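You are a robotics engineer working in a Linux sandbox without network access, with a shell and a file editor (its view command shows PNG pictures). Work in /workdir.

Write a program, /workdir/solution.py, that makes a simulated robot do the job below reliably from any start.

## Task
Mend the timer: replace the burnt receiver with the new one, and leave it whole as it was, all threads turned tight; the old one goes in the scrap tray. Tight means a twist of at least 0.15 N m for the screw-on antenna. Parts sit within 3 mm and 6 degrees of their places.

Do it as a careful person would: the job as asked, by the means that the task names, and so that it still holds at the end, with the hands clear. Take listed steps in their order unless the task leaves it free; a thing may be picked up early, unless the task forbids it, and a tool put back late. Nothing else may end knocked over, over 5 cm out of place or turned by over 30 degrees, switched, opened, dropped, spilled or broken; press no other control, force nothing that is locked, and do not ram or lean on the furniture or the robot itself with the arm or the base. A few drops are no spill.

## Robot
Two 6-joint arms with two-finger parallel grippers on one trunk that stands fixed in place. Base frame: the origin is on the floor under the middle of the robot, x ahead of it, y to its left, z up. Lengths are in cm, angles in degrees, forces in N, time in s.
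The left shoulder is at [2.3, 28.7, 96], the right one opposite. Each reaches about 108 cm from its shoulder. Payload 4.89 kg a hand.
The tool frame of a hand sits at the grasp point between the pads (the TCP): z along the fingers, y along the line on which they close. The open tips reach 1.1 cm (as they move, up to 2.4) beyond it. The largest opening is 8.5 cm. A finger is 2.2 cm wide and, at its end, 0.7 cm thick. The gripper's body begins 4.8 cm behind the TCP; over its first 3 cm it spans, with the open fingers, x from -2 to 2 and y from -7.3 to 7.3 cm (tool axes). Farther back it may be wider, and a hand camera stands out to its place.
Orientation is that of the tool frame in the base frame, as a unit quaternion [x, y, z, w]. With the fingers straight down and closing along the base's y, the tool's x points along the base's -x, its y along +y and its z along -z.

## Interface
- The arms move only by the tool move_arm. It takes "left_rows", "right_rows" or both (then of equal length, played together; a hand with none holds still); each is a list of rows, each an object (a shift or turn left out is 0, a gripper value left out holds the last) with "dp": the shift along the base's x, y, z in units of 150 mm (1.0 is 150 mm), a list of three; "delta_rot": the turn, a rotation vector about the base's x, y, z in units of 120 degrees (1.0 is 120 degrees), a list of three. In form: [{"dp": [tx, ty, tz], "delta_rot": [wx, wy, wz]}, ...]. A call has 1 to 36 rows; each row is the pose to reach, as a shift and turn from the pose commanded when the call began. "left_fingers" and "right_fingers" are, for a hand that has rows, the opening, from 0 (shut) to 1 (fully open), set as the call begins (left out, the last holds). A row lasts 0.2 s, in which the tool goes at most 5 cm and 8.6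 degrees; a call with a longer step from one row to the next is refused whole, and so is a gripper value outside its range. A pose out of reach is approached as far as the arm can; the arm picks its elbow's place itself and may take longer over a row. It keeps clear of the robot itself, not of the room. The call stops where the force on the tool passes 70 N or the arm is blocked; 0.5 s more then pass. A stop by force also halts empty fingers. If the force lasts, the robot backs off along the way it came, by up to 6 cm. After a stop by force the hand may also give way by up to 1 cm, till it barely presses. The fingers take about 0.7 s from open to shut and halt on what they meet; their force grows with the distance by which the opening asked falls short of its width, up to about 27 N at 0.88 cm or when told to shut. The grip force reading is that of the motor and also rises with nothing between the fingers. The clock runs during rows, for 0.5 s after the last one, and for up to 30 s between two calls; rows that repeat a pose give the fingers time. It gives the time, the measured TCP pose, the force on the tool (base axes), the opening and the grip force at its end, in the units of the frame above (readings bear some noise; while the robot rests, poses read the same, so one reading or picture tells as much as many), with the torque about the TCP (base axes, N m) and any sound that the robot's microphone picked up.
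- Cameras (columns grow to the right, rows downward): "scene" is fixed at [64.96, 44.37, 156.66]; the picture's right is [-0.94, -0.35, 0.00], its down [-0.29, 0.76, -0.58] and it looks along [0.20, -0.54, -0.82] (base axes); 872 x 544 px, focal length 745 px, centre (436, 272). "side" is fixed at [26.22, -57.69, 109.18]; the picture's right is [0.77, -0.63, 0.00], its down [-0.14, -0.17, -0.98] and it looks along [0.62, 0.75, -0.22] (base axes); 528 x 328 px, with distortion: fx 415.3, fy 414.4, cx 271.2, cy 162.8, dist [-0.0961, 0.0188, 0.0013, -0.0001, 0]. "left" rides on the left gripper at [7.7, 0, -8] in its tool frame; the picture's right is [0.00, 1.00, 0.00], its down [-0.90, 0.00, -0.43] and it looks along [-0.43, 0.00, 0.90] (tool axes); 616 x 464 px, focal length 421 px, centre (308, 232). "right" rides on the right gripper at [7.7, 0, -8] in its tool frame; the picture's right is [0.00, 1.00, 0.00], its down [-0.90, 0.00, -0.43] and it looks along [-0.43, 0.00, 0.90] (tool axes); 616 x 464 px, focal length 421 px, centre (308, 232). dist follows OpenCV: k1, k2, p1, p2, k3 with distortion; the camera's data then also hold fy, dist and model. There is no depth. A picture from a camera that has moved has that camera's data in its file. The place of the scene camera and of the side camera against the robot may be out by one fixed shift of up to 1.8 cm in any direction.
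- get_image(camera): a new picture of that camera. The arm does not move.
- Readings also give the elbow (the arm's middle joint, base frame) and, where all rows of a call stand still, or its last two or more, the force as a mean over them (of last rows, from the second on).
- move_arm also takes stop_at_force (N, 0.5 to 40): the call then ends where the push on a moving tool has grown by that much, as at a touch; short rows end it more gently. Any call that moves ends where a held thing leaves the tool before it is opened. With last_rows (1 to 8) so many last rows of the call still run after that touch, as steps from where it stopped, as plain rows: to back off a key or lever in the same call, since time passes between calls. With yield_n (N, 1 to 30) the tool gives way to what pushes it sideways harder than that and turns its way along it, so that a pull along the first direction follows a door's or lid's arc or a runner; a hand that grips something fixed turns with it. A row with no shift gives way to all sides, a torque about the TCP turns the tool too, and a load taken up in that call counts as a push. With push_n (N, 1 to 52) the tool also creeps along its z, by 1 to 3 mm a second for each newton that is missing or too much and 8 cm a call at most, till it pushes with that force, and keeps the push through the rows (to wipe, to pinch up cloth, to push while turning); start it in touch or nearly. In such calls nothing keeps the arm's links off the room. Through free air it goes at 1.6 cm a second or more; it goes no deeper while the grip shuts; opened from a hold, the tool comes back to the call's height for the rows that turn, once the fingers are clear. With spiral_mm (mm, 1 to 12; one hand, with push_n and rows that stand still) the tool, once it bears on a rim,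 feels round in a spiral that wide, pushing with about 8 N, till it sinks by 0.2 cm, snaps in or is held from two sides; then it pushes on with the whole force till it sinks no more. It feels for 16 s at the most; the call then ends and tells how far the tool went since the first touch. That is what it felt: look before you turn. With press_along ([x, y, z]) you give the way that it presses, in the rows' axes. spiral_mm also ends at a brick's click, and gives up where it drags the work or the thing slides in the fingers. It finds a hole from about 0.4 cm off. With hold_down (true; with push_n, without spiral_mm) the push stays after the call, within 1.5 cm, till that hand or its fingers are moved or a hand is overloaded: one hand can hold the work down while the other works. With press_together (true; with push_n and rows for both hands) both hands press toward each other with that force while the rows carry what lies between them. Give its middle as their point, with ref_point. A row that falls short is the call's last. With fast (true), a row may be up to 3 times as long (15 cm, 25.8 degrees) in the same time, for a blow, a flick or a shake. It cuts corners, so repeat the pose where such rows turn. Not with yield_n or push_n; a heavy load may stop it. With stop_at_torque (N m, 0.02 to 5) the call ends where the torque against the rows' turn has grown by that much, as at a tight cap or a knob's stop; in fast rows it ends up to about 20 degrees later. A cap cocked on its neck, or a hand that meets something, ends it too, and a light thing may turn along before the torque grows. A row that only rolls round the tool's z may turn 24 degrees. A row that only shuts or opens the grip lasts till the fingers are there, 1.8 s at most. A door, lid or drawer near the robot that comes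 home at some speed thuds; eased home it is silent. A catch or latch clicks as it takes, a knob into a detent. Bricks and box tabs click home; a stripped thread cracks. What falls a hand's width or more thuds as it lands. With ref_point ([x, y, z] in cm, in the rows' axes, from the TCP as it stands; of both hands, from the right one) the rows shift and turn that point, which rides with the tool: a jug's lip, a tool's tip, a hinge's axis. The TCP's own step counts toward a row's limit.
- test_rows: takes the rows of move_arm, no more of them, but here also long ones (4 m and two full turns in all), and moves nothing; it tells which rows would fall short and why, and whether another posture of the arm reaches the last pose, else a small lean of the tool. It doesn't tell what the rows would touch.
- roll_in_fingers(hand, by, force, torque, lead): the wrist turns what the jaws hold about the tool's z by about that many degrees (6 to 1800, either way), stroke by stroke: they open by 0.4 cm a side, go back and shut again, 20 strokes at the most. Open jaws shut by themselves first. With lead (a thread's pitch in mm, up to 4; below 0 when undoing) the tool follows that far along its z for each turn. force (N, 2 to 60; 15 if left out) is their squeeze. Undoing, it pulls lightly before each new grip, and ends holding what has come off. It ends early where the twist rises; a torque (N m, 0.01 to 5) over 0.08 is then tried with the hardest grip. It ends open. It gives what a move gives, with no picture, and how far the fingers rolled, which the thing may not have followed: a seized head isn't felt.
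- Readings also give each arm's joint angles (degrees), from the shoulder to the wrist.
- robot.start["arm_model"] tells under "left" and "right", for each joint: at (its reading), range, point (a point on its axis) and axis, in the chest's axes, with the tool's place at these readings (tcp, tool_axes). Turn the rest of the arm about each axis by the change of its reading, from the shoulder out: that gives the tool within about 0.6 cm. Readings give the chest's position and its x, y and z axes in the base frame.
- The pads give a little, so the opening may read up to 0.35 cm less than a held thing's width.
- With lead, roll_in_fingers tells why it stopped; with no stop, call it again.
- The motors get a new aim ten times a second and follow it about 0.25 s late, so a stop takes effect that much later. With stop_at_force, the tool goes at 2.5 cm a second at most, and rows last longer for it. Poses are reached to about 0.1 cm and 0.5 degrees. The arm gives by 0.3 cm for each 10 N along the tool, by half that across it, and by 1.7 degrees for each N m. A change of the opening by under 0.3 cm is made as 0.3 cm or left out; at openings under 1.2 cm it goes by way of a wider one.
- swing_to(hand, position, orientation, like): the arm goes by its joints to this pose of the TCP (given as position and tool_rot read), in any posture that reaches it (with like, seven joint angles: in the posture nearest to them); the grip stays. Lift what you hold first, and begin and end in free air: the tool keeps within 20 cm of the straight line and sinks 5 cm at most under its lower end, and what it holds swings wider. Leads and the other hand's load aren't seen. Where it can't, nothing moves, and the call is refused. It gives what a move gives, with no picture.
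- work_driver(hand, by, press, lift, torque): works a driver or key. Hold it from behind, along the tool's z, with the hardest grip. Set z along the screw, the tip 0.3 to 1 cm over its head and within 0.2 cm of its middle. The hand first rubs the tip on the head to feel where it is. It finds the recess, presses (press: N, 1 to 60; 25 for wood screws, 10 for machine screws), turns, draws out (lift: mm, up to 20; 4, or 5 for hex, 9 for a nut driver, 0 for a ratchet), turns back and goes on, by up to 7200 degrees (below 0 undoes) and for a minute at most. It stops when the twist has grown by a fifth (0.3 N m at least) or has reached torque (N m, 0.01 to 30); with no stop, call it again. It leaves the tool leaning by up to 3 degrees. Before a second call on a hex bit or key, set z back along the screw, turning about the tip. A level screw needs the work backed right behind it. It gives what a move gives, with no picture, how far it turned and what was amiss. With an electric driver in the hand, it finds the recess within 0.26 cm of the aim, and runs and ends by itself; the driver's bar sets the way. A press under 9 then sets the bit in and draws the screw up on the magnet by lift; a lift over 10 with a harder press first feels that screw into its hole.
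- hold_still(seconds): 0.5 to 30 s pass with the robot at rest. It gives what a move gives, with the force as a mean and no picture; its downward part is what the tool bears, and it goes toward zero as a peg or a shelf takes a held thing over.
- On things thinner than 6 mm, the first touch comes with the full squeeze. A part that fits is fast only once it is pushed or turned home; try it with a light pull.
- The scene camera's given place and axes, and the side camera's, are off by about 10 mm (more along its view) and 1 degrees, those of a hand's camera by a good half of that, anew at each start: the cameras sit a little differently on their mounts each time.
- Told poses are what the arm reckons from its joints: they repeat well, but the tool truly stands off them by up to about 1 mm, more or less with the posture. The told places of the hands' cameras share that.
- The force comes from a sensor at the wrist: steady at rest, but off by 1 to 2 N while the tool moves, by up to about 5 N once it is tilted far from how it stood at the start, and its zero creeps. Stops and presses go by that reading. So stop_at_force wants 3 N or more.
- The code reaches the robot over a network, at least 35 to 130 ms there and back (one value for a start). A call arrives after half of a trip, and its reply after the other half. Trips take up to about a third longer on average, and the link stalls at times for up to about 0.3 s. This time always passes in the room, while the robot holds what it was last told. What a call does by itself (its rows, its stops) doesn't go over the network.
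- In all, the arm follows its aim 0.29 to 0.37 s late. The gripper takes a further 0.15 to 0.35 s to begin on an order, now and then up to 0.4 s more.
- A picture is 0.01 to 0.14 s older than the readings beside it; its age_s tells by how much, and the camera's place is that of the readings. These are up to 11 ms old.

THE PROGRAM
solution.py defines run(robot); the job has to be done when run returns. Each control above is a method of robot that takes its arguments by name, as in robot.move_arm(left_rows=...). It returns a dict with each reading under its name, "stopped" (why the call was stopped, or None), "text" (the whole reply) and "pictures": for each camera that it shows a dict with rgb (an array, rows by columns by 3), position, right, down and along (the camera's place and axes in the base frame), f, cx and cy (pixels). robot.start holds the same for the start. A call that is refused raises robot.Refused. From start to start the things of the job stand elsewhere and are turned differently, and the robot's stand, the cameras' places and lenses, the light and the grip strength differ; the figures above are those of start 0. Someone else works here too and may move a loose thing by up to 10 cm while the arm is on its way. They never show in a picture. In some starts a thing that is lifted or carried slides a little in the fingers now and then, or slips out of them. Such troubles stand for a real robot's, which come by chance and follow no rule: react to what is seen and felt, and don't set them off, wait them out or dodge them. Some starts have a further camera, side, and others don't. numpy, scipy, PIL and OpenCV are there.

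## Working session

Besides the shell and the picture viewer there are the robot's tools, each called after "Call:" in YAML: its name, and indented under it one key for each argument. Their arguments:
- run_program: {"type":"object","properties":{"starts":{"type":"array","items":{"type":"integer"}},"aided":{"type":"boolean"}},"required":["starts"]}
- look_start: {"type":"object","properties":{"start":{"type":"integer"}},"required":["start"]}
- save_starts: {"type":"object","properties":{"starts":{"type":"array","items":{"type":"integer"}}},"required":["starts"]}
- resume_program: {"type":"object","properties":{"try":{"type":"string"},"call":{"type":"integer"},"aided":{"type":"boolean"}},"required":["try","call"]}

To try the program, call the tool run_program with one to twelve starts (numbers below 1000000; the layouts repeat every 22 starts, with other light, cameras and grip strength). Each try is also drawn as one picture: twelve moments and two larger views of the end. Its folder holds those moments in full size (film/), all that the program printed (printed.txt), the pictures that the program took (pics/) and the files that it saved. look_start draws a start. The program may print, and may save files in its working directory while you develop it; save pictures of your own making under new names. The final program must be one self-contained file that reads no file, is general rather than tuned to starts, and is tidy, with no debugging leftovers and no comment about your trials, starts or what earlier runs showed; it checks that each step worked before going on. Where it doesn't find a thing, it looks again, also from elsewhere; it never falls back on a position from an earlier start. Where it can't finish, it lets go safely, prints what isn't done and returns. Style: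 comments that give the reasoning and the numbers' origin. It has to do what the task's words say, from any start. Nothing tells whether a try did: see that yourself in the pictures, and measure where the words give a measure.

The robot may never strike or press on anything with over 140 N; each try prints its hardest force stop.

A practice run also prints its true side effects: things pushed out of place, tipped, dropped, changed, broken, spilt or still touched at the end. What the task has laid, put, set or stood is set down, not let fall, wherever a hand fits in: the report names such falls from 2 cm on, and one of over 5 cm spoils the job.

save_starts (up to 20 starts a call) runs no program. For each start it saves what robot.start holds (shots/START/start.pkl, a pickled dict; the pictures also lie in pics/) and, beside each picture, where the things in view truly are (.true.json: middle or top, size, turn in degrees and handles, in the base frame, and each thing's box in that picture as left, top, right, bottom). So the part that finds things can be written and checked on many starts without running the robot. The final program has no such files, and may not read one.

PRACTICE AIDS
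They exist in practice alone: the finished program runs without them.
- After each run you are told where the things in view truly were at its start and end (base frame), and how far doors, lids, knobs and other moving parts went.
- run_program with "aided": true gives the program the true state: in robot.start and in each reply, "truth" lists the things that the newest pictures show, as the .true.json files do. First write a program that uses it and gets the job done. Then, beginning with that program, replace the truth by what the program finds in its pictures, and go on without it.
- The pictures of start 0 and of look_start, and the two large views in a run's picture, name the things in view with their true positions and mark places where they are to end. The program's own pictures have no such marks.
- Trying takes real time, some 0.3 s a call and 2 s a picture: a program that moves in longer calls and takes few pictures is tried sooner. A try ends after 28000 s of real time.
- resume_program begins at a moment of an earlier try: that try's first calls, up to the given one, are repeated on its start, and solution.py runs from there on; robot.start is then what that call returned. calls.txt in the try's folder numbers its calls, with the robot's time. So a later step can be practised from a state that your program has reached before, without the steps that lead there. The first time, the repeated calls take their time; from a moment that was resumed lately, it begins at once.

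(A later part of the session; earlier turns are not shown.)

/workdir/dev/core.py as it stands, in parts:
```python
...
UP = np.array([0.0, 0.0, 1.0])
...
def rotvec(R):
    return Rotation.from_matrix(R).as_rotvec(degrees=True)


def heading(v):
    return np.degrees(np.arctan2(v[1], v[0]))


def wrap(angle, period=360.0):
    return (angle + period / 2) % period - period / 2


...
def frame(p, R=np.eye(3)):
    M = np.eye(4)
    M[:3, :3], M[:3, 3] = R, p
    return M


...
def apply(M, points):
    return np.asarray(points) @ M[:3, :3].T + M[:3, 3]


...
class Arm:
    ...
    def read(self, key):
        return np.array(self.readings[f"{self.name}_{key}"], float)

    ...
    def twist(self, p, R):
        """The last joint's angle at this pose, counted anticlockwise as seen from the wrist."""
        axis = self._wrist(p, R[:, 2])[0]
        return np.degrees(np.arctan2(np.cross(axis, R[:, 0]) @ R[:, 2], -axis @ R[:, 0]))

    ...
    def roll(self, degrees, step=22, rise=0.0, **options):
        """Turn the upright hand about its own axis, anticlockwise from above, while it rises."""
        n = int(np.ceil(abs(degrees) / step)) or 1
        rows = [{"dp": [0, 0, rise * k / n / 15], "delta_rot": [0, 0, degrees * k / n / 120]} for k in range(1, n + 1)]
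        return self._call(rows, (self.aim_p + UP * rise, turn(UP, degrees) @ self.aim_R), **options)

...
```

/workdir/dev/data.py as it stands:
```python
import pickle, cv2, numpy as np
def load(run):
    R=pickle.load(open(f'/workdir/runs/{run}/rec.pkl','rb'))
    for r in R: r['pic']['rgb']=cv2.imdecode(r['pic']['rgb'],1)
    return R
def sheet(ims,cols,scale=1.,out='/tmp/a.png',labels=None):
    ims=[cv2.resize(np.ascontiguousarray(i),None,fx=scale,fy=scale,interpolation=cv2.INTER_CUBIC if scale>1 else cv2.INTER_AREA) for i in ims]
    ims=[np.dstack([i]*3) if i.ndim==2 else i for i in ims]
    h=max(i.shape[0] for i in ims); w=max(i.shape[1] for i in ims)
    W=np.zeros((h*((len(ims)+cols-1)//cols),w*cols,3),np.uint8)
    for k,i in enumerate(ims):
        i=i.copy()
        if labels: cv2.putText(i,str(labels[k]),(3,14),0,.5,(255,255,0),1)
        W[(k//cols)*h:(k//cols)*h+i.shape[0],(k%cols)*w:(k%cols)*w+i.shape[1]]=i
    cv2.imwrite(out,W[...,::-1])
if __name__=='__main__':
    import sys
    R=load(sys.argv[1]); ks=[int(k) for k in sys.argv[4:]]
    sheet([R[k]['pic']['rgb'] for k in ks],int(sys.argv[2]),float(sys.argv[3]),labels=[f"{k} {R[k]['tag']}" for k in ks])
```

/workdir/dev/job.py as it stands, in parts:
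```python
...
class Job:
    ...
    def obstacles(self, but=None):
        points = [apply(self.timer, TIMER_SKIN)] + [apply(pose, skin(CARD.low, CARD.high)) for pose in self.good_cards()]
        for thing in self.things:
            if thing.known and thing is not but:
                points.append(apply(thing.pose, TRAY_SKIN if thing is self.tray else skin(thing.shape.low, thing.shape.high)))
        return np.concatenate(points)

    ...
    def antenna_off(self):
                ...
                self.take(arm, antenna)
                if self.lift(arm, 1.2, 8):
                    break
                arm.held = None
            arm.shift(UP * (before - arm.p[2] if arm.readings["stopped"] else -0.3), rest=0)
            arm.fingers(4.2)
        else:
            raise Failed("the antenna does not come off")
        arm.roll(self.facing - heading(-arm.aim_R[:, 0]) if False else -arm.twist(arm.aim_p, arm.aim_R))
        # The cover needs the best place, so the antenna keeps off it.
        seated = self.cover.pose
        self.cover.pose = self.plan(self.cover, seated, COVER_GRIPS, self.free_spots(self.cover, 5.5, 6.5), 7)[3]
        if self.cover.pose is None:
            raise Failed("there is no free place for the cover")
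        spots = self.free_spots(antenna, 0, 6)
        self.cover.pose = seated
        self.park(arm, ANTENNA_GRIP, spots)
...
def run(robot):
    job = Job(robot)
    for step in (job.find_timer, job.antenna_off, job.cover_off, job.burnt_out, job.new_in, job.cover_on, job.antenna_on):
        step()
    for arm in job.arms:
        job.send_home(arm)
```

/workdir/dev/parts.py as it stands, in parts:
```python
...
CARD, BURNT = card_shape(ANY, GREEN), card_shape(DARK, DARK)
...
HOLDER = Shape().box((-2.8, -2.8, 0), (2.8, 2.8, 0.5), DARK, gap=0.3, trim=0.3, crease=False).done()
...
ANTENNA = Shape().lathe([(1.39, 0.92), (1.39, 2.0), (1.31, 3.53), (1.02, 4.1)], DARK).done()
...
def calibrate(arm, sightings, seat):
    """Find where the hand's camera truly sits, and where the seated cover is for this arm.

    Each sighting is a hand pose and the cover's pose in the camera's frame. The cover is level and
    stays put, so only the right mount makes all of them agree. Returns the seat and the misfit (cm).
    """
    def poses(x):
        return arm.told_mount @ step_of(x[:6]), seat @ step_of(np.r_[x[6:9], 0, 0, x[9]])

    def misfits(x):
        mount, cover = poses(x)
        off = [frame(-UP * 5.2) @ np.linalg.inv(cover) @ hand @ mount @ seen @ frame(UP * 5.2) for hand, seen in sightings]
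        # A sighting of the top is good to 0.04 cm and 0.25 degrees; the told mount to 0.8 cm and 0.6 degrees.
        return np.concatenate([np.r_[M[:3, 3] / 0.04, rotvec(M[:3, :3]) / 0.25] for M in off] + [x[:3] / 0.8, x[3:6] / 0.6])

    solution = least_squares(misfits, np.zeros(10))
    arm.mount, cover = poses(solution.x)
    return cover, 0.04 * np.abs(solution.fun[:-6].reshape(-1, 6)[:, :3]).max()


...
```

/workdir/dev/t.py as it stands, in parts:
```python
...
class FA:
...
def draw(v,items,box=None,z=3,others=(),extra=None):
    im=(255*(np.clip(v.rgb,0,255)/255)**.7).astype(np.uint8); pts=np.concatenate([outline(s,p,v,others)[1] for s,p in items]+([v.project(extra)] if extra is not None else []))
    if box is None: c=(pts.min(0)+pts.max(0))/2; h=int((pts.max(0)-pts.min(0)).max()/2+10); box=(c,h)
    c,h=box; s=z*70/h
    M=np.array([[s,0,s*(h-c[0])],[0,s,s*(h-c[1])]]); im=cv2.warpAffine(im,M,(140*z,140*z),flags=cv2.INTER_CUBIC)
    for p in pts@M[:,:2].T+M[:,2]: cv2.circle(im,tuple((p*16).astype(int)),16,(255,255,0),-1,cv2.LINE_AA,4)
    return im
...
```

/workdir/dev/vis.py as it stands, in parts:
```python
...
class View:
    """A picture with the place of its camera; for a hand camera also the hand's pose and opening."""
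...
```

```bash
            arm.steer(raised(aim(), height), step=1, stop_at_force=5)
        self.measure_hold(arm, arm.picture())
        arm.steer(raised(aim(), 0.95), step=0.3)
        arm.press(26, 3)
        arm.let_go(grip.opening)
        self.withdraw(arm, 5)
        arm.picture()

    def cover_on(self):
        cover = self.cover
        if not cover.known:
            self.find(cover)
        _, arm, grip, _ = self.plan(cover, cover.pose, COVER_GRIPS, [(0, self.on_timer(None, SEAT_COVER))], 7)
        if not arm:
            raise Failed("no hand reaches the cover")
        self.pick(arm, cover, grip, lambda view: self.track(arm, cover, [view]))
        aim = lambda: self.on_timer(arm, SEAT_COVER) @ np.linalg.inv(arm.hold)
        self.travel(arm, raised(aim(), STUD_TOP - SEAT_COVER + 1.2))
        self.measure_hold(arm, arm.picture())
        arm.steer(raised(aim(), STUD_TOP - SEAT_COVER + 0.5), step=0.5)
        arm.steer(raised(aim(), 1.5), step=0.6, stop_at_force=5)
        self.measure_hold(arm, arm.picture())
        arm.steer(raised(aim(), 1.2), step=0.3, stop_at_force=5)
        arm.shift(UP * -1.7, step=0.3, stop_at_force=8)
        arm.let_go(grip.opening)
        self.withdraw(arm, 7)
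        arm.picture()

    def antenna_on(self):
        arm, antenna = self.antenna_arm(), self.antenna
        if not antenna.known:
            self.find(antenna)
        antenna.pose = frame(antenna.pose[:3, 3], self.timer[:3, :3])
        self.pick(arm, antenna, ANTENNA_GRIP, lambda view: self.track(arm, antenna, [view]))
        aim = lambda: self.on_timer(arm, SEAT_ANTENNA) @ np.linalg.inv(arm.hold)
        self.travel(arm, arm.leaned(raised(aim(), 2.2), slack=0.1))
        self.measure_hold(arm, arm.picture())
        arm.steer(arm.leaned(raised(aim(), 1.1), slack=0.05), step=0.5)
        arm.steer(raised(aim(), 0.2), step=0.2, stop_at_force=4)
        arm.held = None
        height = aim()[2, 3]
        for _ in range(12):
            twist = arm.twist(arm.p, arm.R)
            if not arm.roll(-150 - twist, 15, -0.08 * (150 + twist) / 300, stop_at_torque=0.12):
                break
            arm.fingers(4.2)
            arm.roll(150 - arm.twist(arm.aim_p, arm.aim_R), rise=height - arm.aim_p[2])
            arm.fingers(0)
        if arm.twist(arm.p, arm.R) < -110:
            arm.fingers(4.2)
            arm.roll(100)
            arm.fingers(0)
        for _ in range(12):
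            arm.roll(-4)
            if arm.read("moment")[2] > 0.27:
                break
        arm.fingers(ANTENNA_GRIP.opening)
        self.withdraw(arm, 5)
        arm.picture()


def run(robot):
    job = Job(robot)
    for step in (job.find_timer, job.antenna_off, job.cover_off, job.burnt_out, job.new_in, job.cover_on, job.antenna_on):
        step()
    for arm in job.arms:
        job.send_home(arm)
E
sed -i 's/^COVER_BOX, COVER = /TRAY_FLOOR = 0.4\nCOVER_BOX, COVER = /' dev/parts.py
cat > dev/log.py <<'E'


# ---- dev only
import pickle as _pk, traceback as _tb, functools as _ft, time as _tm
np.set_printoptions(precision=2, suppress=True, linewidth=200)
_L=[]; _REC=[]; _TR={'truth':[]}; _J={}; _TAG=['']
def _log(*a):
    _L.append(' '.join(str(x) for x in a))
_HALF={'timer cover':2.6,'receiver':1.9,'burnt receiver':1.9,'screw-on antenna':2.05,'card holder':.75,'scrap tray':1.2}
_NAME={'antenna':'screw-on antenna','cover':'timer cover','burnt receiver':'burnt receiver','new receiver':'receiver','holder':'card holder','scrap tray':'scrap tray'}
def _err(thing):
    if thing is None or thing.pose is None: return ''
    n=_NAME[thing.name]; c=apply(thing.pose,UP*_HALF[n]); ts=[t for t in _TR['truth'] if t['name']==n and 'centre' in t]
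    s=f"{thing.name} at {c} yaw {heading(thing.pose[:3,0]):.1f} tilt {np.degrees(np.arccos(np.clip(thing.pose[2,2],-1,1))):.1f}"
    if not ts: return s
    t=min(ts,key=lambda t:np.linalg.norm(c-t['centre']))
    return s+f" ERR {c-t['centre']} dyaw {wrap(heading(thing.pose[:3,0])-t['yaw']-90,90):.1f} truetilt {t['tilt']}"
_oc=Arm._call
def _call(A,rows,end,**o):
    try: return _oc(A,rows,end,**o)
    finally:
        r=A.readings; oo={k[-12:]:(round(v,2) if not isinstance(v,list) else '') for k,v in o.items()}
        _log(f"    {A.name[0]} t{r['time']} n{len(rows)} {oo or ''} p{A.p} e{A.p-end[0]} F{A.force.round(1)} Mz{A.read('moment')[2]} w{A.width}",(r['stopped'] or '')[:160],r.get('heard','') or '', (r['text'][-400:].replace('\n',' ') if 'spiral_mm' in o and 0 else ''))
Arm._call=_call
def _picture(A):
    r=A.robot.get_image(camera=A.name); v=View(r['pictures'][A.name],A); _TR['truth']=r.get('truth',[])
    p=dict(r['pictures'][A.name]); p['rgb']=cv2.imencode('.png',p['rgb'])[1]; J=_J['job']
    _REC.append(dict(tag=_TAG[0],hand=A.name,cam=A.name,pic=p,p=A.p,R=A.R,w=A.width,truth=_TR['truth'],time=A.readings['time'],mount=A.mount,timer=A.timer,
        held=A.held and A.held.name,hold=A.hold,poses={t.name:(t.pose,t.known) for t in J.things},slot=J.slot))
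    _log(f"   pic {len(_REC)-1}"); return v
Arm.picture=_picture
_SH=[]
_of=fit
def fit(*a,**k):
    r=_of(*a,**k); _SH.append(r[1]); return r
def _wrap(name,after=None,top=False):
    f=getattr(Job,name,None)
    if f is None: return
    def g(J,*a,**k):
        _J['job']=J; n=len(_SH); t0=_tm.process_time()
        if top: _TAG[0]=name; _log('STEP',name,[x.name for x in a if hasattr(x,'name')])
        try: r=f(J,*a,**k)
        except (Astray,Failed) as e:
            if not hasattr(e,'told'): e.told=1; _log('  !!',name,type(e).__name__,e,'share %.2f'%max(_SH[n:],default=0))
            raise
        if after: _log('  ',name,after(J,r,*a),'share %.2f'%max(_SH[n:],default=0),'%.1fs'%(_tm.process_time()-t0))
        return r
    setattr(Job,name,g)
def _timer(T): return f"{T[:3,3]} {heading(T[:3,0]):.2f}" if T is not None else None
for _n in 'find_timer antenna_off cover_off burnt_out new_in cover_on antenna_on find stand_up recover check_all give_up'.split(): _wrap(_n,(lambda J,r,*a:_err(a[0])) if _n=='find' else None,top=True)
_wrap('survey',lambda J,r,A,*a:f"{A.name} {len(r)} timer {_timer(A.timer)} mount {(np.linalg.inv(A.told_mount)@A.mount)[:3,3]}")
_wrap('track',lambda J,r,A,t,*a:_err(t))
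_wrap('measure_hold',lambda J,r,A,*a:f"hold {apply(A.hold,A.held.shape.middle)} "+_err(A.held))
_wrap('measure_board',lambda J,r,A,*a:_timer(A.timer))
_wrap('take',lambda J,r,A,*a:f"hold {apply(A.hold,A.held.shape.middle)}")
_wrap('plan',lambda J,r,t,*a:f"{t.name} cost {r[0]:.1f} {r[1] and r[1].name} {r[2] and (rotvec(r[2].pose[:3,:3]@DOWN).round(0),r[2].opening)} goal {r[3] is not None and r[3][:3,3]}")
_run=run
def run(robot):
    try: _run(robot)
    except Exception as e:
        _log(_tb.format_exc()); print('EXC',repr(e)[:200])
    finally:
        open('log.txt','w').write('\n'.join(_L)); _pk.dump(_REC,open('rec.pkl','wb'))
        print([l.strip()[:90] for l in _L if '!!' in l][:8])
E
cat > dev/build.sh <<'E'
#!/bin/bash
cd /workdir/dev
if [ "$1" = final ]; then cat head.py core.py vis.py parts.py job.py > ../solution.py; else cat head.py core.py vis.py parts.py job.py $@ log.py > ../solution.py; fi
python3 -c "import ast;ast.parse(open('/workdir/solution.py').read())" && wc -l ../solution.py
E
chmod +x dev/build.sh; echo '"""Mend the timer."""' > dev/head.py; dev/build.sh
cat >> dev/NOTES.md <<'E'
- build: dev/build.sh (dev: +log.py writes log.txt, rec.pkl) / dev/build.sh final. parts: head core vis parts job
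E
python3 - <<'E'
import sys,pickle; sys.path.insert(0,'/workdir')
from solution import *
class R: start=pickle.load(open('/workdir/shots/8/start.pkl','rb'))
J=Job(R)
for A in J.arms: print([round(A.slack(frame([87.5,0,z],DOWN)),2) for z in (82.5,83.1,83.3,83.6,84,84.5,85,86)],A.base)
E
```

```text
1319 ../solution.py
[np.float64(0.28), np.float64(0.2), np.float64(0.17), np.float64(0.13), np.float64(0.07), np.float64(-0.01), np.float64(-0.09), np.float64(-0.25)] [ 6. 42. 96.]
[np.float64(0.27), np.float64(0.19), np.float64(0.16), np.float64(0.12), np.float64(0.06), np.float64(-0.02), np.float64(-0.1), np.float64(-0.26)] [  5.98 -42.    96.  ]
```

Call:
run_program:
  starts: [3,8,14]
  aided: true

```text
start 3: the program ran to its end; ended at 147 s after 74 calls; force stops 0; side effects: timer aerial is still touched; picture: runs/011_start3/film.png
truly, at the start (base frame, cm): timer cover middle [82.5, 10.0, 78.0], turned -90.0 degrees; receiver middle [82.4, 26.2, 76.7], turned -94.0 degrees; screw-on antenna middle [82.5, 10.0, 82.6], turned -90.0 degrees; scrap tray top [78.3, -4.8, 74.4], turned 158.0 degrees; scrap tray middle [78.3, -4.8, 75.2], turned 158.0 degrees; knurled nut middle [72.0, 52.7, 74.6], turned -90.0 degrees
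truly, at the end (base frame, cm): timer cover middle [82.5, 10.0, 78.0], turned -90.0 degrees; receiver middle [82.4, 26.2, 76.7], turned -94.0 degrees; screw-on antenna middle [82.6, 10.0, 84.7], turned 3.0 degrees; scrap tray top [78.3, -4.8, 74.4], turned 158.0 degrees; scrap tray middle [78.3, -4.8, 75.2], turned 158.0 degrees; lap timer leaflet middle [101.8, 12.1, 87.3], turned -86.0 degrees; card holder middle [82.4, 26.2, 74.7], turned -94.0 degrees
EXC Failed('there is no free place for the cover')
['!! antenna_off Failed there is no free place for the cover share 0.98']

start 8: the program ran to its end; ended at 149 s after 74 calls; force stops 0; side effects: timer aerial is still touched; picture: runs/011_start8/film.png
truly, at the start (base frame, cm): timer cover middle [87.5, 0.0, 78.0], turned -90.0 degrees; receiver middle [93.3, 15.3, 76.7], turned -115.0 degrees; screw-on antenna middle [87.5, 0.0, 82.6], turned -90.0 degrees; scrap tray top [87.0, -19.0, 74.4], turned -90.0 degrees; scrap tray middle [87.0, -19.0, 75.2], turned -90.0 degrees
truly, at the end (base frame, cm): timer cover middle [87.5, 0.0, 78.0], turned -90.0 degrees; receiver middle [93.3, 15.3, 76.7], turned -115.0 degrees; screw-on antenna middle [87.4, 0.1, 84.6], turned 2.0 degrees; scrap tray top [87.0, -19.0, 74.4], turned -90.0 degrees; card holder middle [93.3, 15.3, 74.7], turned -115.0 degrees; scrap tray middle [87.0, -19.0, 75.2], turned -90.0 degrees; lap timer leaflet middle [110.7, 4.3, 87.3], turned -89.0 degrees; knurled nut middle [77.0, 42.7, 74.6], turned -90.0 degrees
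EXC Failed('there is no free place for the cover')
['!! antenna_off Failed there is no free place for the cover share 0.98']

start 14: the program ran to its end; ended at 126 s after 64 calls; force stops 0; side effects: timer aerial is still touched; picture: runs/011_start14/film.png
truly, at the start (base frame, cm): timer cover middle [69.0, -47.7, 78.0], turned -135.0 degrees; receiver middle [73.4, -32.3, 76.7], turned -129.0 degrees; screw-on antenna middle [69.0, -47.7, 82.6], turned -135.0 degrees; scrap tray top [59.6, -42.3, 74.4], turned 92.0 degrees; scrap tray middle [59.6, -42.3, 75.2], turned 92.0 degrees; lap timer leaflet middle [78.2, -61.7, 87.3], turned -129.0 degrees; card holder middle [73.4, -32.3, 74.7], turned -129.0 degrees
truly, at the end (base frame, cm): timer cover middle [69.0, -47.7, 78.0], turned -135.0 degrees; receiver middle [73.4, -32.3, 76.7], turned -129.0 degrees; screw-on antenna middle [69.0, -47.7, 84.6], turned -45.0 degrees; scrap tray top [59.6, -42.3, 74.4], turned 92.0 degrees; scrap tray middle [59.6, -42.3, 75.2], turned 92.0 degrees; lap timer leaflet middle [78.2, -61.7, 87.3], turned -129.0 degrees; card holder middle [73.4, -32.3, 74.7], turned -129.0 degrees
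EXC Failed('there is no free place for the cover')
['!! antenna_off Failed there is no free place for the cover share 0.97']
```

```bash
cd /workdir; cut -c1-170 runs/011_start8/log.txt | awk 'NR<34 || NR>78' | head -70; grep -h survey runs/011_start{3,14}/log.txt; tail -5 runs/011_start8/calls.txt | cut -c1-200
```

```text
STEP find_timer []
    r t2.4 n4  p[ 51.96 -33.59 101.95] e[-0.02  0.01  0.03] F[0.2 0.4 0.6] Mz0.01 w8.51   
    l t4.8 n8 {'left_fingers': 1.0} p[ 77.04  12.14 102.78] e[-0.03 -0.09  0.05] F[ 0.2  0.1 -0.9] Mz0.01 w8.51   
   pic 0
    l t8.0 n11 {'left_fingers': 1.0} p[87.65  1.94 89.97] e[-0.06 -0.    0.01] F[0.4 0.6 0.3] Mz0.0 w8.51   
   pic 1
    l t11.9 n15 {'left_fingers': 1.0} p[82.5  -0.95 87.64] e[ 0.04 -0.02  0.09] F[ 0.6 -0.6  0.4] Mz0.0 w8.51   
   pic 2
    l t14.5 n8 {'left_fingers': 1.0} p[86.21 -1.81 92.56] e[-0.02  0.04  0.02] F[0.  0.1 0.2] Mz0.02 w8.51   
   pic 3
    l t17.1 n8 {'left_fingers': 1.0} p[86.68 -0.35 91.61] e[-0.02 -0.    0.02] F[ 0.9  0.4 -0.6] Mz0.0 w8.51   
   pic 4
   survey left 5 timer [87.45  0.01 73.82] 0.00 mount [ 0.16 -0.22  0.47] share 0.98 0.7s
    l t21.1 n14  p[ 51.94  33.6  102.73] e[-0.06  0.    0.  ] F[ 0.8 -0.4 -0.4] Mz0.01 w8.51   
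    r t23.8 n9 {'ight_fingers': 1.0} p[ 76.16 -12.88 104.97] e[-0.01  0.04 -0.02] F[-0.4 -0.2 -0.1] Mz0.01 w8.51   
   pic 5
    r t26.9 n11 {'ight_fingers': 1.0} p[86.47 -2.45 92.69] e[-0.07  0.03  0.02] F[-0.4 -1.3  0.4] Mz0.05 w8.51   
   pic 6
    r t30.9 n15 {'ight_fingers': 1.0} p[80.81 -0.2  90.05] e[-0.01  0.01  0.08] F[-0.5  0.8 -0.4] Mz-0.07 w8.51   
   pic 7
    r t33.4 n8 {'ight_fingers': 1.0} p[84.27  1.21 96.41] e[ 0.03 -0.03  0.04] F[-0.7  0.1 -0.5] Mz0.0 w8.51   
   pic 8
    r t36.0 n8 {'ight_fingers': 1.0} p[85.16 -0.81 95.47] e[-0.07 -0.04  0.01] F[ 0.9 -0.3  0.1] Mz0.0 w8.51   
   pic 9
   survey right 5 timer [87.49 -0.05 73.83] -0.01 mount [ 0.38 -0.05  1.84] share 0.98 0.7s
STEP antenna_off []
    r t40.7 n13  p[ 51.91 -33.62 101.87] e[-0.07 -0.02 -0.05] F[0.1 0.  0.4] Mz0.01 w8.51   
    l t44.5 n14 {'left_fingers': 0.54} p[87.41  0.01 88.39] e[-0.04 -0.   -0.03] F[ 0.5 -0.3 -0.2] Mz0.02 w4.64   
   pic 10
   track antenna at [87.49  0.   82.48] yaw 0.0 tilt 0.0 ERR [-0.01  0.   -0.12] dyaw 0.0 truetilt 0 share 0.98 0.0s
    l t47.6 n8 {'top_at_force': 5} p[87.51  0.02 83.19] e[-0.02  0.02  0.03] F[0.6 0.3 0.1] Mz0.02 w4.64   
    l t50.0 n8  p[87.51  0.03 83.22] e[-0.02  0.03  0.06] F[ 0.  -0.2  0. ] Mz-0.01 w4.64   
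    l t51.5 n1 {'left_fingers': 0.0} p[87.51  0.01 83.18] e[-0.02  0.01  0.02] F[-0.1 -0.1 -0.8] Mz0.02 w2.72   
    l t146.5 n3 {'top_at_force': 8} p[87.46 -0.01 84.69] e[-0.07 -0.01 -0.05] F[ 0.3 -0.8 -0.6] Mz0.01 w2.75   
    l t148.8 n7  p[87.34  0.1  84.67] e[-0.19  0.1  -0.07] F[-0.2  0.  -0.4] Mz0.05 w2.75   
   plan cover cost inf None None goal False share 0.00 0.0s
  !! antenna_off Failed there is no free place for the cover share 0.98
Traceback (most recent call last):
  File "solution.py", line 1314, in run
    try: _run(robot)
         ~~~~^^^^^^^
  File "solution.py", line 1253, in run
    step()
    ~~~~^^
  File "solution.py", line 1297, in g
    try: r=f(J,*a,**k)
           ~^^^^^^^^^^
  File "solution.py", line 1102, in antenna_off
    raise Failed("there is no free place for the cover")
<run_path>.Failed: there is no free place for the cover
   survey left 5 timer [82.53 10.04 73.94] 0.09 mount [ 0.7   0.34 -0.58] share 1.00 0.6s
   survey right 5 timer [82.41 10.05 73.9 ] -0.10 mount [ 0.12 -0.09  0.28] share 0.99 0.7s
   survey right 6 timer [ 68.96 -47.75  73.84] -45.04 mount [-0.17  0.3  -1.55] share 1.00 0.8s
70 140.5 s move_arm
71 144.1 s move_arm
72 145.2 s move_arm
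73 146.5 s move_arm
74 148.8 s move_arm
```

```bash
cd /workdir; python3 - <<'E'
p=open('dev/parts.py').read()
old=p[p.index("        off = [frame(-UP * 5.2)"):p.index("    solution = least_squares")]
p=p.replace(old,'''        rows = [x[:3] / 0.8, x[3:6] / 0.6]               # the told mount is good to 0.8 cm and 0.6 degrees
        for hand, seen in sightings:
            # From 22 cm the top is sighted to 0.04 cm and 0.25 degrees, from farther off much worse.
            off = np.linalg.inv(cover @ frame(UP * 5.2)) @ hand @ mount @ seen @ frame(UP * 5.2)
            weight = min(1, 26 / np.linalg.norm(apply(seen, UP * 5.2))) ** 4
            rows += [off[:3, 3] / 0.04 * weight, rotvec(off[:3, :3]) / 0.25 * weight]
        return np.concatenate(rows)

''').replace("solution.fun[:-6].reshape","solution.fun[6:].reshape")
open('dev/parts.py','w').write(p)
j=open('dev/job.py').read()
j=j.replace("            if thing.known and thing is not but:\n                points","            if thing.known and thing is not but and all(thing is not arm.held for arm in self.arms):\n                points")
j=j.replace("arm.roll(self.facing - heading(-arm.aim_R[:, 0]) if False else -arm.twist(arm.aim_p, arm.aim_R))","arm.roll(wrap(self.facing - heading(-arm.aim_R[:, 0])))")
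open('dev/job.py','w').write(j)
E
dev/build.sh
```

```text
1323 ../solution.py
```

Call:
run_program:
  starts: [3,8,14]
  aided: true

```text
start 3: the program ran to its end; ended at 277 s after 153 calls; force stops 0; side effects: none; picture: runs/012_start3/film.png
truly, at the start (base frame, cm): timer cover middle [82.5, 10.0, 78.0], turned -90.0 degrees; receiver middle [82.4, 26.2, 76.7], turned -94.0 degrees; screw-on antenna middle [82.5, 10.0, 82.6], turned -90.0 degrees; scrap tray top [78.3, -4.8, 74.4], turned 158.0 degrees; scrap tray middle [78.3, -4.8, 75.2], turned 158.0 degrees; knurled nut middle [72.0, 52.7, 74.6], turned -90.0 degrees
truly, at the end (base frame, cm): timer cover middle [82.5, 10.0, 78.0], turned -90.0 degrees; receiver middle [82.5, 7.4, 78.1], turned -90.0 degrees; screw-on antenna middle [72.3, 26.0, 76.0], turned 16.0 degrees; burnt receiver middle [78.3, -3.6, 74.8], turned -99.0 degrees; scrap tray top [78.3, -4.8, 74.4], turned 158.0 degrees; card holder middle [82.4, 26.2, 74.7], turned -94.0 degrees; lap timer leaflet middle [101.8, 12.1, 87.3], turned -86.0 degrees; contact board middle [80.5, 55.5, 74.8], turned -96.0 degrees; scrap tray middle [78.3, -4.8, 75.2], turned 158.0 degrees; cell spacer middle [91.0, 55.5, 74.6], turned -86.0 degrees
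EXC Astray('the antenna is not where it was')
['!! track Astray the antenna is not where it was share 0.54']

start 8: the program ran to its end; ended at 216 s after 113 calls; force stops 0; side effects: none; picture: runs/012_start8/film.png
truly, at the start (base frame, cm): timer cover middle [87.5, 0.0, 78.0], turned -90.0 degrees; receiver middle [93.3, 15.3, 76.7], turned -115.0 degrees; screw-on antenna middle [87.5, 0.0, 82.6], turned -90.0 degrees; scrap tray top [87.0, -19.0, 74.4], turned -90.0 degrees; scrap tray middle [87.0, -19.0, 75.2], turned -90.0 degrees
truly, at the end (base frame, cm): timer cover middle [76.5, 0.0, 76.6], turned -90.0 degrees; receiver middle [87.5, 5.8, 78.1], turned -90.0 degrees; receiver middle [93.3, 15.3, 76.7], turned -115.0 degrees; receiver middle [87.5, -5.8, 78.1], turned -90.0 degrees; screw-on antenna middle [80.4, 13.9, 76.0], turned 19.0 degrees; burnt receiver middle [86.8, -17.5, 74.8], turned -86.0 degrees; scrap tray top [87.0, -19.0, 74.4], turned -90.0 degrees; card holder middle [93.3, 15.3, 74.7], turned -115.0 degrees; lap timer leaflet middle [110.7, 4.3, 87.3], turned -89.0 degrees; cell spacer middle [96.0, 45.5, 74.6], turned -86.0 degrees; contact board middle [85.5, 45.5, 74.8], turned -96.0 degrees; knurled nut middle [77.0, 42.7, 74.6], turned -90.0 degrees; scrap tray middle [87.0, -19.0, 75.2], turned -90.0 degrees; knurled nut middle [77.0, 48.3, 74.6], turned -90.0 degrees
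EXC Astray('the holder is not where it was')
['!! track Astray the holder is not where it was share 0.51']

start 14: the program ran to its end; ended at 287 s after 167 calls; force stops 0; side effects: none; picture: runs/012_start14/film.png
truly, at the start (base frame, cm): timer cover middle [69.0, -47.7, 78.0], turned -135.0 degrees; receiver middle [73.4, -32.3, 76.7], turned -129.0 degrees; screw-on antenna middle [69.0, -47.7, 82.6], turned -135.0 degrees; scrap tray top [59.6, -42.3, 74.4], turned 92.0 degrees; scrap tray middle [59.6, -42.3, 75.2], turned 92.0 degrees; lap timer leaflet middle [78.2, -61.7, 87.3], turned -129.0 degrees; card holder middle [73.4, -32.3, 74.7], turned -129.0 degrees
truly, at the end (base frame, cm): timer cover middle [69.0, -47.8, 78.0], turned -135.0 degrees; receiver middle [67.1, -49.6, 78.1], turned -135.0 degrees; screw-on antenna middle [69.0, -47.7, 83.0], turned 84.0 degrees; burnt receiver middle [59.8, -41.6, 74.8], turned -90.0 degrees; scrap tray top [59.6, -42.3, 74.4], turned 92.0 degrees; scrap tray middle [59.6, -42.3, 75.2], turned 92.0 degrees; card holder middle [73.4, -32.3, 74.7], turned -129.0 degrees; lap timer leaflet middle [78.2, -61.7, 87.3], turned -129.0 degrees
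[]
```

```bash
cd /workdir; grep -v '^    [lr] \|pic ' runs/012_start3/log.txt | cut -c1-170 | head -62; echo; awk '/STEP new_in/{f=1} f' runs/012_start14/log.txt | grep -v ' pic ' | cut -c1-200 | awk 'NR>12' | head -70
```

```text
STEP find_timer []
   survey left 5 timer [82.53 10.04 74.03] 0.15 mount [ 0.62  0.42 -0.62] share 1.00 0.5s
   survey right 5 timer [82.41 10.04 74.07] 0.01 mount [0.14 0.07 0.19] share 0.98 0.4s
STEP antenna_off []
   track antenna at [82.53 10.03 82.68] yaw 0.2 tilt 0.0 ERR [0.03 0.03 0.08] dyaw 0.2 truetilt 0 share 0.95 0.0s
   take hold [-0.  -0.  -0.3] share 0.00 0.0s
   plan cover cost 6.4 left (array([  0.,   0., -90.]), 8.0) goal [71.41 12.04 74.07] share 0.00 0.0s
   measure_hold hold [ 0.33  0.01 -0.58] antenna at [72.15 26.04 81.89] yaw 0.1 tilt 8.6 ERR [-0.35  0.04  0.49] dyaw -15.9 truetilt 0 share 0.83 0.2s
   track antenna at [72.48 25.99 76.69] yaw 0.2 tilt 1.6 ERR [ 0.18 -0.01  0.69] dyaw -15.8 truetilt 0 share 0.61 0.0s
STEP cover_off []
   plan cover cost 6.4 left (array([  0.,   0., -90.]), 8.0) goal [71.41 12.04 74.07] share 0.00 0.0s
   track cover at [82.5  10.03 78.05] yaw 0.0 tilt 0.0 ERR [-0.    0.03  0.05] dyaw 0.0 truetilt 0 share 1.00 0.0s
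   track cover at [82.49 10.   78.06] yaw 0.2 tilt 0.0 ERR [-0.01  0.    0.06] dyaw 0.2 truetilt 0 share 1.00 0.0s
   take hold [-0.07  0.    1.48] share 0.00 0.0s
   measure_hold hold [-0.06 -0.01  1.49] cover at [71.38 12.07 82.17] yaw -0.2 tilt 0.4 ERR [-0.02  0.07  0.07] dyaw -0.2 truetilt 0 share 0.98 0.2s
   track cover at [71.39 12.09 76.66] yaw -0.2 tilt 0.4 ERR [-0.01  0.09  0.06] dyaw -0.2 truetilt 0 share 1.00 0.0s
STEP burnt_out []
   measure_board [82.41 10.05 74.06] -0.03 share 0.91 0.0s
   plan burnt receiver cost 0.4 left (array([  0., -22.,   0.]), 1.45) goal [78.23 -4.83 74.47] share 0.00 0.1s
   measure_board [82.53 10.04 74.02] 0.10 share 0.87 0.0s
   measure_board [82.51 10.05 74.03] 0.03 share 0.85 0.0s
   measure_board [82.49 10.03 74.02] -0.10 share 0.75 0.0s
   take hold [ 0.22 -0.    2.62] share 0.00 0.0s
   track scrap tray at [78.21 -4.71 75.25] yaw 68.4 tilt 0.0 ERR [-0.09  0.09  0.05] dyaw 0.4 truetilt 0 share 0.96 0.0s
   measure_hold hold [ 0.26 -0.01  2.52] burnt receiver at [78.18 -4.63 81.98] yaw -21.6 tilt 0.8 ERR [-0.02  0.07  0.08] dyaw -0.6 truetilt 0 share 0.61 0.2s
STEP new_in []
   track holder at [82.4  26.29 74.81] yaw -4.0 tilt 0.0 ERR [-0.    0.09  0.11] dyaw 0.0 truetilt 0 share 0.80 0.0s
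   plan new receiver cost 0.4 left (array([  0., -22.,   0.]), 1.45) goal [82.41  7.44 76.27] share 0.00 0.0s
   track holder at [82.3  26.26 74.81] yaw -3.8 tilt 0.0 ERR [-0.1   0.06  0.11] dyaw 0.2 truetilt 0 share 0.81 0.0s
   track holder at [82.47 26.25 74.79] yaw -4.4 tilt 0.0 ERR [0.07 0.05 0.09] dyaw -0.4 truetilt 0 share 0.80 0.0s
   track holder at [82.52 26.24 74.77] yaw -4.1 tilt 0.0 ERR [0.12 0.04 0.07] dyaw -0.1 truetilt 0 share 0.98 0.0s
   take hold [ 0.27 -0.    2.6 ] share 0.00 0.0s
   measure_hold hold [ 0.31 -0.01  2.59] new receiver at [82.41  7.4  84.64] yaw -0.3 tilt 7.1 ERR [ 0.11  0.1  -0.06] dyaw -0.3 truetilt 1 share 0.68 0.2s
   measure_board [82.48 10.03 74.02] -0.02 share 0.84 0.0s
   measure_hold hold [ 0.37 -0.01  2.55] new receiver at [82.41  7.43 80.72] yaw 0.0 tilt 0.2 ERR [0.01 0.03 0.02] dyaw 0.0 truetilt 7 share 0.69 0.2s
   measure_board [82.52 10.04 74.02] -0.12 share 0.83 0.0s
   measure_hold hold [ 0.42 -0.    2.45] new receiver at [82.51  7.42 79.32] yaw 0.1 tilt 6.6 ERR [0.01 0.02 0.02] dyaw 0.1 truetilt 7 share 0.65 0.2s
STEP cover_on []
   plan cover cost 3.1 left (array([  0.,   0., -90.]), 8.0) goal [82.41 10.04 75.47] share 0.00 0.0s
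   track cover at [71.37 12.08 76.66] yaw -0.2 tilt 0.4 ERR [-0.03  0.08  0.06] dyaw -0.2 truetilt 0 share 1.00 0.0s
   track cover at [71.38 12.07 76.66] yaw -0.2 tilt 0.4 ERR [-0.02  0.07  0.06] dyaw -0.2 truetilt 0 share 1.00 0.0s
   take hold [-0.06  0.    1.57] share 0.00 0.0s
   measure_hold hold [-0.05 -0.01  1.59] cover at [82.52 10.03 85.14] yaw -0.1 tilt 0.0 ERR [0.02 0.03 0.04] dyaw -0.1 truetilt 1 share 0.98 0.2s
   measure_hold hold [-0.05 -0.02  1.6 ] cover at [82.55 10.   79.51] yaw -0.1 tilt 0.1 ERR [-0.05  0.    0.01] dyaw -0.1 truetilt 1 share 0.99 0.3s
STEP antenna_on []
  !! track Astray the antenna is not where it was share 0.54
Traceback (most recent call last):
  File "solution.py", line 1318, in run
    try: _run(robot)
         ~~~~^^^^^^^
  File "solution.py", line 1257, in run
    step()
    ~~~~^^
  File "solution.py", line 1301, in g
    try: r=f(J,*a,**k)
           ~^^^^^^^^^^
  File "solution.py", line 1226, in antenna_on
    self.pick(arm, antenna, ANTENNA_GRIP, lambda view: self.track(arm, antenna, [view]))
    ~~~~~~~~~^^^^^^^^^^^^^^^^^^^^^^^^^^^^^^^^^^^^^^^^^^^^^^^^^^^^^^^^^^^^^^^^^^^^^^^^^^^
  File "solution.py", line 1001, in pick
    check(arm.picture())
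    ~~~~~^^^^^^^^^^^^^^^

    r t194.1 n4 {'top_at_force': 10} p[ 72.94 -31.91  80.73] e[-0.09 -0.03 -0.04] F[0.2 0.2 0. ] Mz0.0 w0.79   
    r t197.2 n12  p[ 66.5  -49.06  87.09] e[-0.07 -0.02 -0.04] F[0.6 1.2 0.3] Mz-0.04 w0.79   
   measure_hold hold [0.57 0.   2.31] new receiver at [ 66.74 -49.3   84.74] yaw 134.8 tilt 0.2 ERR [-0.16  0.1   0.14] dyaw -0.2 truetilt 0 share 0.79 0.2s
   measure_board [ 68.95 -47.75  73.95] -45.05 share 0.90 0.0s
    r t200.2 n6 {'top_at_force': 5} p[ 66.93 -49.32  83.06] e[-0.02  0.02  0.02] F[-0.5  0.3  1.3] Mz0.03 w0.79   
   measure_hold hold [0.5  0.   2.39] new receiver at [ 67.23 -49.62  80.66] yaw 134.9 tilt 0.5 ERR [-0.07  0.08  0.06] dyaw -0.1 truetilt 0 share 0.77 0.2s
   measure_board [ 68.97 -47.76  73.96] -45.08 share 0.87 0.0s
    r t202.0 n3 {'top_at_force': 5} p[ 66.81 -49.35  81.57] e[-0.05 -0.03  0.02] F[0.2 0.6 0.7] Mz0.0 w0.79   
   measure_hold hold [0.52 0.01 2.39] new receiver at [ 67.09 -49.62  79.16] yaw 134.9 tilt 0.5 ERR [-0.11  0.08  0.06] dyaw -0.1 truetilt 1 share 0.77 0.2s
    r t203.5 n2  p[ 66.81 -49.34  81.36] e[-0.09 -0.06 -0.03] F[-0.2  0.8  0.5] Mz0.0 w0.79   
    r t210.3 n3 {'push_n': 26, 'spiral_mm': 3, 'press_along': ''} p[ 66.68 -49.15  80.56] e[-0.22  0.13 -0.83] F[-1.9  2.2  9.7] Mz-0.02 w0.79 stopped in row 3 (right hand): it sank and bears again, o
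    r t212.1 n1 {'ight_fingers': 0.17} p[ 66.77 -49.17  80.45] e[ 0.09 -0.02 -0.11] F[0.1 0.4 1.4] Mz-0.01 w1.49   
    r t213.8 n5  p[ 65.39 -47.88  85.1 ] e[ 0.06 -0.09 -0.08] F[-0.2  0.4  0.4] Mz0.01 w1.49   
STEP cover_on []
   plan cover cost 2.9 right (array([ 0.,  0., 90.]), 8.0) goal [ 68.95 -47.75  75.36] share 0.00 0.0s
    r t218.5 n19 {'ight_fingers': 0.94} p[ 50.61 -57.81  85.16] e[ 0.05 -0.07 -0.1 ] F[0.6 0.2 0. ] Mz0.0 w7.99   
   track cover at [ 50.56 -57.74  76.6 ] yaw -45.0 tilt 0.1 ERR [-0.04 -0.04  0.  ] dyaw 0.0 truetilt 0 share 1.00 0.0s
    r t222.5 n10 {'top_at_force': 5} p[ 50.61 -57.75  78.16] e[ 0.09 -0.09 -0.04] F[-0.4  0.2  0.8] Mz0.0 w7.95   
   track cover at [ 50.57 -57.74  76.59] yaw -45.0 tilt 0.1 ERR [-0.03 -0.04 -0.01] dyaw -0.0 truetilt 0 share 1.00 0.0s
    r t224.6 n1 {'ight_fingers': 0.0} p[ 50.61 -57.74  78.17] e[ 0.09 -0.08 -0.03] F[-0.4  0.2  2.6] Mz-0.03 w5.61   
   take hold [0.03 0.   1.58] share 0.00 0.0s
    r t228.1 n14  p[ 69.05 -47.77  86.68] e[ 0.06 -0.03 -0.05] F[-0.4 -0.3 -0.8] Mz-0.01 w5.61   
   measure_hold hold [0.01 0.01 1.58] cover at [ 69.03 -47.77  85.1 ] yaw -45.0 tilt 0.1 ERR [ 0.03  0.03 -0.  ] dyaw 0.0 truetilt 0 share 1.00 0.2s
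    r t229.8 n3  p[ 69.01 -47.75  86.01] e[ 0.08 -0.02 -0.08] F[-0.1 -0.2  0.1] Mz0.0 w5.61   
    r t232.7 n10 {'top_at_force': 5} p[ 68.97 -47.74  81.02] e[ 0.06  0.   -0.1 ] F[ 0.2  0.  -0.5] Mz0.02 w5.61   
   measure_hold hold [0.01 0.01 1.58] cover at [ 68.95 -47.74  79.44] yaw -45.0 tilt 0.2 ERR [ 0.05 -0.04  0.04] dyaw 0.0 truetilt 0 share 1.00 0.2s
    r t234.2 n2 {'top_at_force': 5} p[ 68.93 -47.77  80.81] e[-0.01 -0.01 -0.03] F[-0.1  0.1 -0.4] Mz0.01 w5.61   
    r t236.2 n7 {'top_at_force': 8} p[ 69.02 -47.76  79.56] e[0.08 0.   0.42] F[-0.2  0.1  1.5] Mz-0.03 w5.61 stopped in row 7 (right hand): the force on the tool changed by as much as was asked; the 
    r t237.7 n1 {'ight_fingers': 0.94} p[ 69.02 -47.76  79.56] e[0. 0. 0.] F[-0.1  0.   0.6] Mz-0.01 w7.99   
    r t239.6 n6  p[ 69.01 -47.77  86.59] e[-0.    0.01  0.03] F[ 0.   0.1 -0.7] Mz0.0 w7.99   
STEP antenna_on []
    r t243.7 n16 {'ight_fingers': 0.54} p[ 84.58 -32.25  85.31] e[ 0.03 -0.03  0.05] F[-0.3 -0.6 -0.4] Mz-0.01 w4.59   
   track antenna at [ 84.52 -32.22  76.04] yaw -44.9 tilt 0.0 ERR [ 0.02 -0.02  0.04] dyaw 27.1 truetilt 0 share 0.98 0.0s
    r t245.2 n3  p[ 84.52 -32.27  82.28] e[ 0.   -0.05 -0.01] F[-0.1  0.   0. ] Mz0.01 w4.59   
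   track antenna at [ 84.5  -32.22  76.04] yaw -44.9 tilt 0.0 ERR [-0.   -0.02  0.04] dyaw 27.1 truetilt 0 share 0.97 0.0s
    r t248.6 n8 {'top_at_force': 5} p[ 84.48 -32.22  76.73] e[-0.02 -0.05  0.02] F[ 0.1 -0.1  0.5] Mz-0.01 w4.59   
   track antenna at [ 84.5  -32.2   76.04] yaw -44.9 tilt 0.0 ERR [ 0.   -0.    0.04] dyaw 27.1 truetilt 0 share 0.92 0.0s
    r t250.7 n1 {'ight_fingers': 0.0} p[ 84.48 -32.22  76.74] e[-0.02 -0.05  0.03] F[ 0.  -0.1  0.3] Mz-0.01 w2.77   
   take hold [-0.01 -0.    0.24] share 0.00 0.0s
    r t254.2 n14  p[ 68.93 -47.77  85.47] e[-0.04 -0.01 -0.03] F[ 0.5  0.4 -0.2] Mz-0.01 w2.77   
   measure_hold hold [ 0.38 -0.   -0.21] antenna at [ 68.71 -47.55  85.23] yaw -44.9 tilt 8.0 ERR [-0.19  0.15  0.43] dyaw 27.1 truetilt 0 share 0.90 0.1s
    r t256.2 n5  p[ 69.2  -48.    83.88] e[-0.06 -0.01 -0.05] F[-3.9 -0.1  1.4] Mz-0.01 w2.77   
    r t257.5 n6 {'top_at_force': 4} p[ 69.19 -47.99  83.88] e[-0.09  0.    0.83] F[-0.5  0.1  1. ] Mz-0.01 w2.77 stopped in row 3 (right hand): the force on the tool changed by as much as was asked; t
    r t260.5 n9 {'op_at_torque': 0.12} p[ 68.85 -47.76  83.78] e[-0.34  0.23 -0.07] F[-15.8   7.    3.5] Mz0.03 w2.77   
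    r t262.2 n1 {'ight_fingers': 0.49} p[ 68.85 -47.76  83.79] e[-0.34  0.23 -0.06] F[-0.5  0.   0.1] Mz0.0 w4.19   
    r t265.7 n14  p[ 69.26 -47.93  82.92] e[0.07 0.06 0.12] F[0.9 2.3 4.3] Mz-0.03 w4.22   
    r t267.3 n1 {'ight_fingers': 0.0} p[ 69.22 -48.05  83.11] e[ 0.03 -0.06  0.31] F[-1.9  0.3  5.6] Mz-0.01 w2.77   
    r t268.7 n20 {'op_at_torque': 0.12} p[ 69.03 -48.15  83.09] e[-0.16 -0.16  0.37] F[-1.4 -0.4  1.1] Mz-0.02 w2.77 stopped in row 3 (right hand): the torque grew by the amount asked; the commanded p
    r t269.7 n1  p[ 69.   -48.16  83.09] e[-0.03 -0.01  0.  ] F[-4.   0.2  0.5] Mz0.06 w2.77   
    r t270.7 n1  p[ 68.98 -48.16  83.08] e[-0.05 -0.01 -0.01] F[-3.4  0.2  0.4] Mz0.06 w2.77   
    r t271.7 n1  p[ 68.94 -48.15  83.09] e[-0.09  0.    0.  ] F[-5.4  0.5  0.4] Mz0.07 w2.71   
    r t272.6 n1  p[ 68.91 -48.15  83.09] e[-0.12  0.    0.  ] F[-5.7  0.3 -0.4] Mz0.08 w2.71   
    r t273.5 n1  p[ 68.89 -48.17  83.08] e[-0.14 -0.02 -0.01] F[-5.   0.6  0.1] Mz0.07 w2.71   
    r t274.5 n1  p[ 68.86 -48.17  83.08] e[-0.17 -0.02 -0.01] F[-8.2  0.3  1. ] Mz0.09 w2.71   
    r t275.4 n1  p[ 68.84 -48.16  83.08] e[-0.19 -0.01 -0.01] F[-9.6  0.6  1.6] Mz0.08 w2.71   
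    r t276.4 n1  p[ 68.83 -48.15  83.09] e[-0.2  0.   0. ] F[-9.5  1.   1.8] Mz0.08 w2.71   
    r t277.3 n1  p[ 68.8  -48.14  83.09] e[-0.23  0.01  0.  ] F[-10.2   0.5   1.1] Mz0.04 w2.71   
    r t278.2 n1  p[ 68.75 -48.11  83.07] e[-0.28  0.04 -0.02] F[-8.4  0.5 -0.3] Mz0.07 w2.71   
    r t279.1 n1  p[ 68.73 -48.09  83.07] e[-0.3   0.06 -0.02] F[-13.6   2.2   3.1] Mz0.12 w2.71   
    r t280.3 n1  p[ 68.71 -48.07  83.07] e[-0.32  0.08 -0.02] F[-11.8   0.4  -0.2] Mz0.08 w2.71   
    r t282.2 n1 {'ight_fingers': 0.54} p[ 68.7  -48.08  83.07] e[-0.33  0.07 -0.02] F[-0.2 -0.  -0.4] Mz0.0 w4.59   
    r t283.9 n5  p[ 69.5  -47.55  88.  ] e[ 0.04  0.02 -0.04] F[-0.1  0.1 -0.8] Mz0.0 w4.59   
    r t286.7 n9  p[ 52.04 -33.61  98.05] e[ 0.02 -0.03 -0.04] F[ 0.4 -0.2 -0.3] Mz0.0 w4.59   
```

```bash
cd /workdir; grep -h spiral runs/012_start{3,14}/log.txt | cut -c60-400; grep INHAND runs/010_start7/printed.txt; cat >> dev/t.py <<'E'
def views2(run):
    out=[]
    for r in load(run):
        A=FA(r['hand']); A.pose,A.width,A.mount,A.timer,A.hold=frame(r['p'],r['R']),r['w'],r['mount'],r['timer'],r['hold']
        v=View(r['pic'],A); v.tag=r['tag']; v.truth=r['truth']; v.rec=r; v.k=len(out); out.append(v)
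    return out
E
python3 - <<'E'
import sys; sys.path.insert(0,'/workdir/dev')
from t import *
ims=[];lab=[]
for run in('012_start14','012_start3'):
    V=views2(run)
    for v in V:
        h=v.rec['held']
        if h in('antenna','new receiver','burnt receiver') and len(ims)<11:
            S={'antenna':ANTENNA,'new receiver':CARD,'burnt receiver':BURNT}[h]
            ims.append(draw(v,[(S,v.hand@v.arm.hold)])); lab.append(f"{run[4:]} {v.k}")
v=views2('012_start8')[-1]; ims.append(draw(v,[(HOLDER,v.rec['poses']['holder'][0])])); lab.append('holder')
sheet(ims,4,labels=lab)
E
```

```text
': ''} p[81.9   7.44 80.58] e[-0.06 -0.06 -0.94] F[-1.6  0.5  9.8] Mz0.06 w0.8 stopped in row 3 (left hand): it sank and bears again, or is held from two sides; the commanded pose is now the measured one snap 
': ''} p[ 66.68 -49.15  80.56] e[-0.22  0.13 -0.83] F[-1.9  2.2  9.7] Mz-0.02 w0.79 stopped in row 3 (right hand): it sank and bears again, or is held from two sides; the commanded pose is now the measured one snap 
INHAND screw-on antenna [0.08 0.09 0.02] 150.0 0 2.76
INHAND screw-on antenna [-0.02 -0.08  0.01] 17.0 0 2.76
INHAND screw-on antenna [0.   0.01 0.04] 17.0 0 2.76
INHAND timer cover [0.01 0.03 1.5 ] -90.0 0 5.6
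INHAND timer cover [0.01 0.01 1.48] -90.0 0 5.6
INHAND timer cover [-0.01 -0.02  1.46] -90.0 0 5.6
INHAND burnt receiver [ 0.25 -0.04  2.64] -90.0 0 0.8
INHAND burnt receiver [ 0.21 -0.02  2.57] -90.0 0 0.8
INHAND burnt receiver [ 0.39 -0.06  2.99] -114.0 2 0.8
INHAND receiver [ 0.18 -0.12  2.65] -53.0 0 0.8
INHAND receiver [ 0.18 -0.09  2.62] -53.0 0 0.8
INHAND receiver [ 0.13 -0.07  2.68] -90.0 0 0.8
INHAND receiver [ 0.15 -0.06  2.68] -90.0 1 0.8
INHAND timer cover [ 0.02 -0.02  1.52] -90.0 0 5.6
INHAND timer cover [0.05 0.01 1.57] -90.0 0 5.6
INHAND timer cover [0.03 0.02 1.56] -90.0 0 5.6
INHAND screw-on antenna [-0.05 -0.02  0.4 ] 15.0 0 2.76
INHAND screw-on antenna [-0.06 -0.06  0.5 ] 13.0 0 2.73
```

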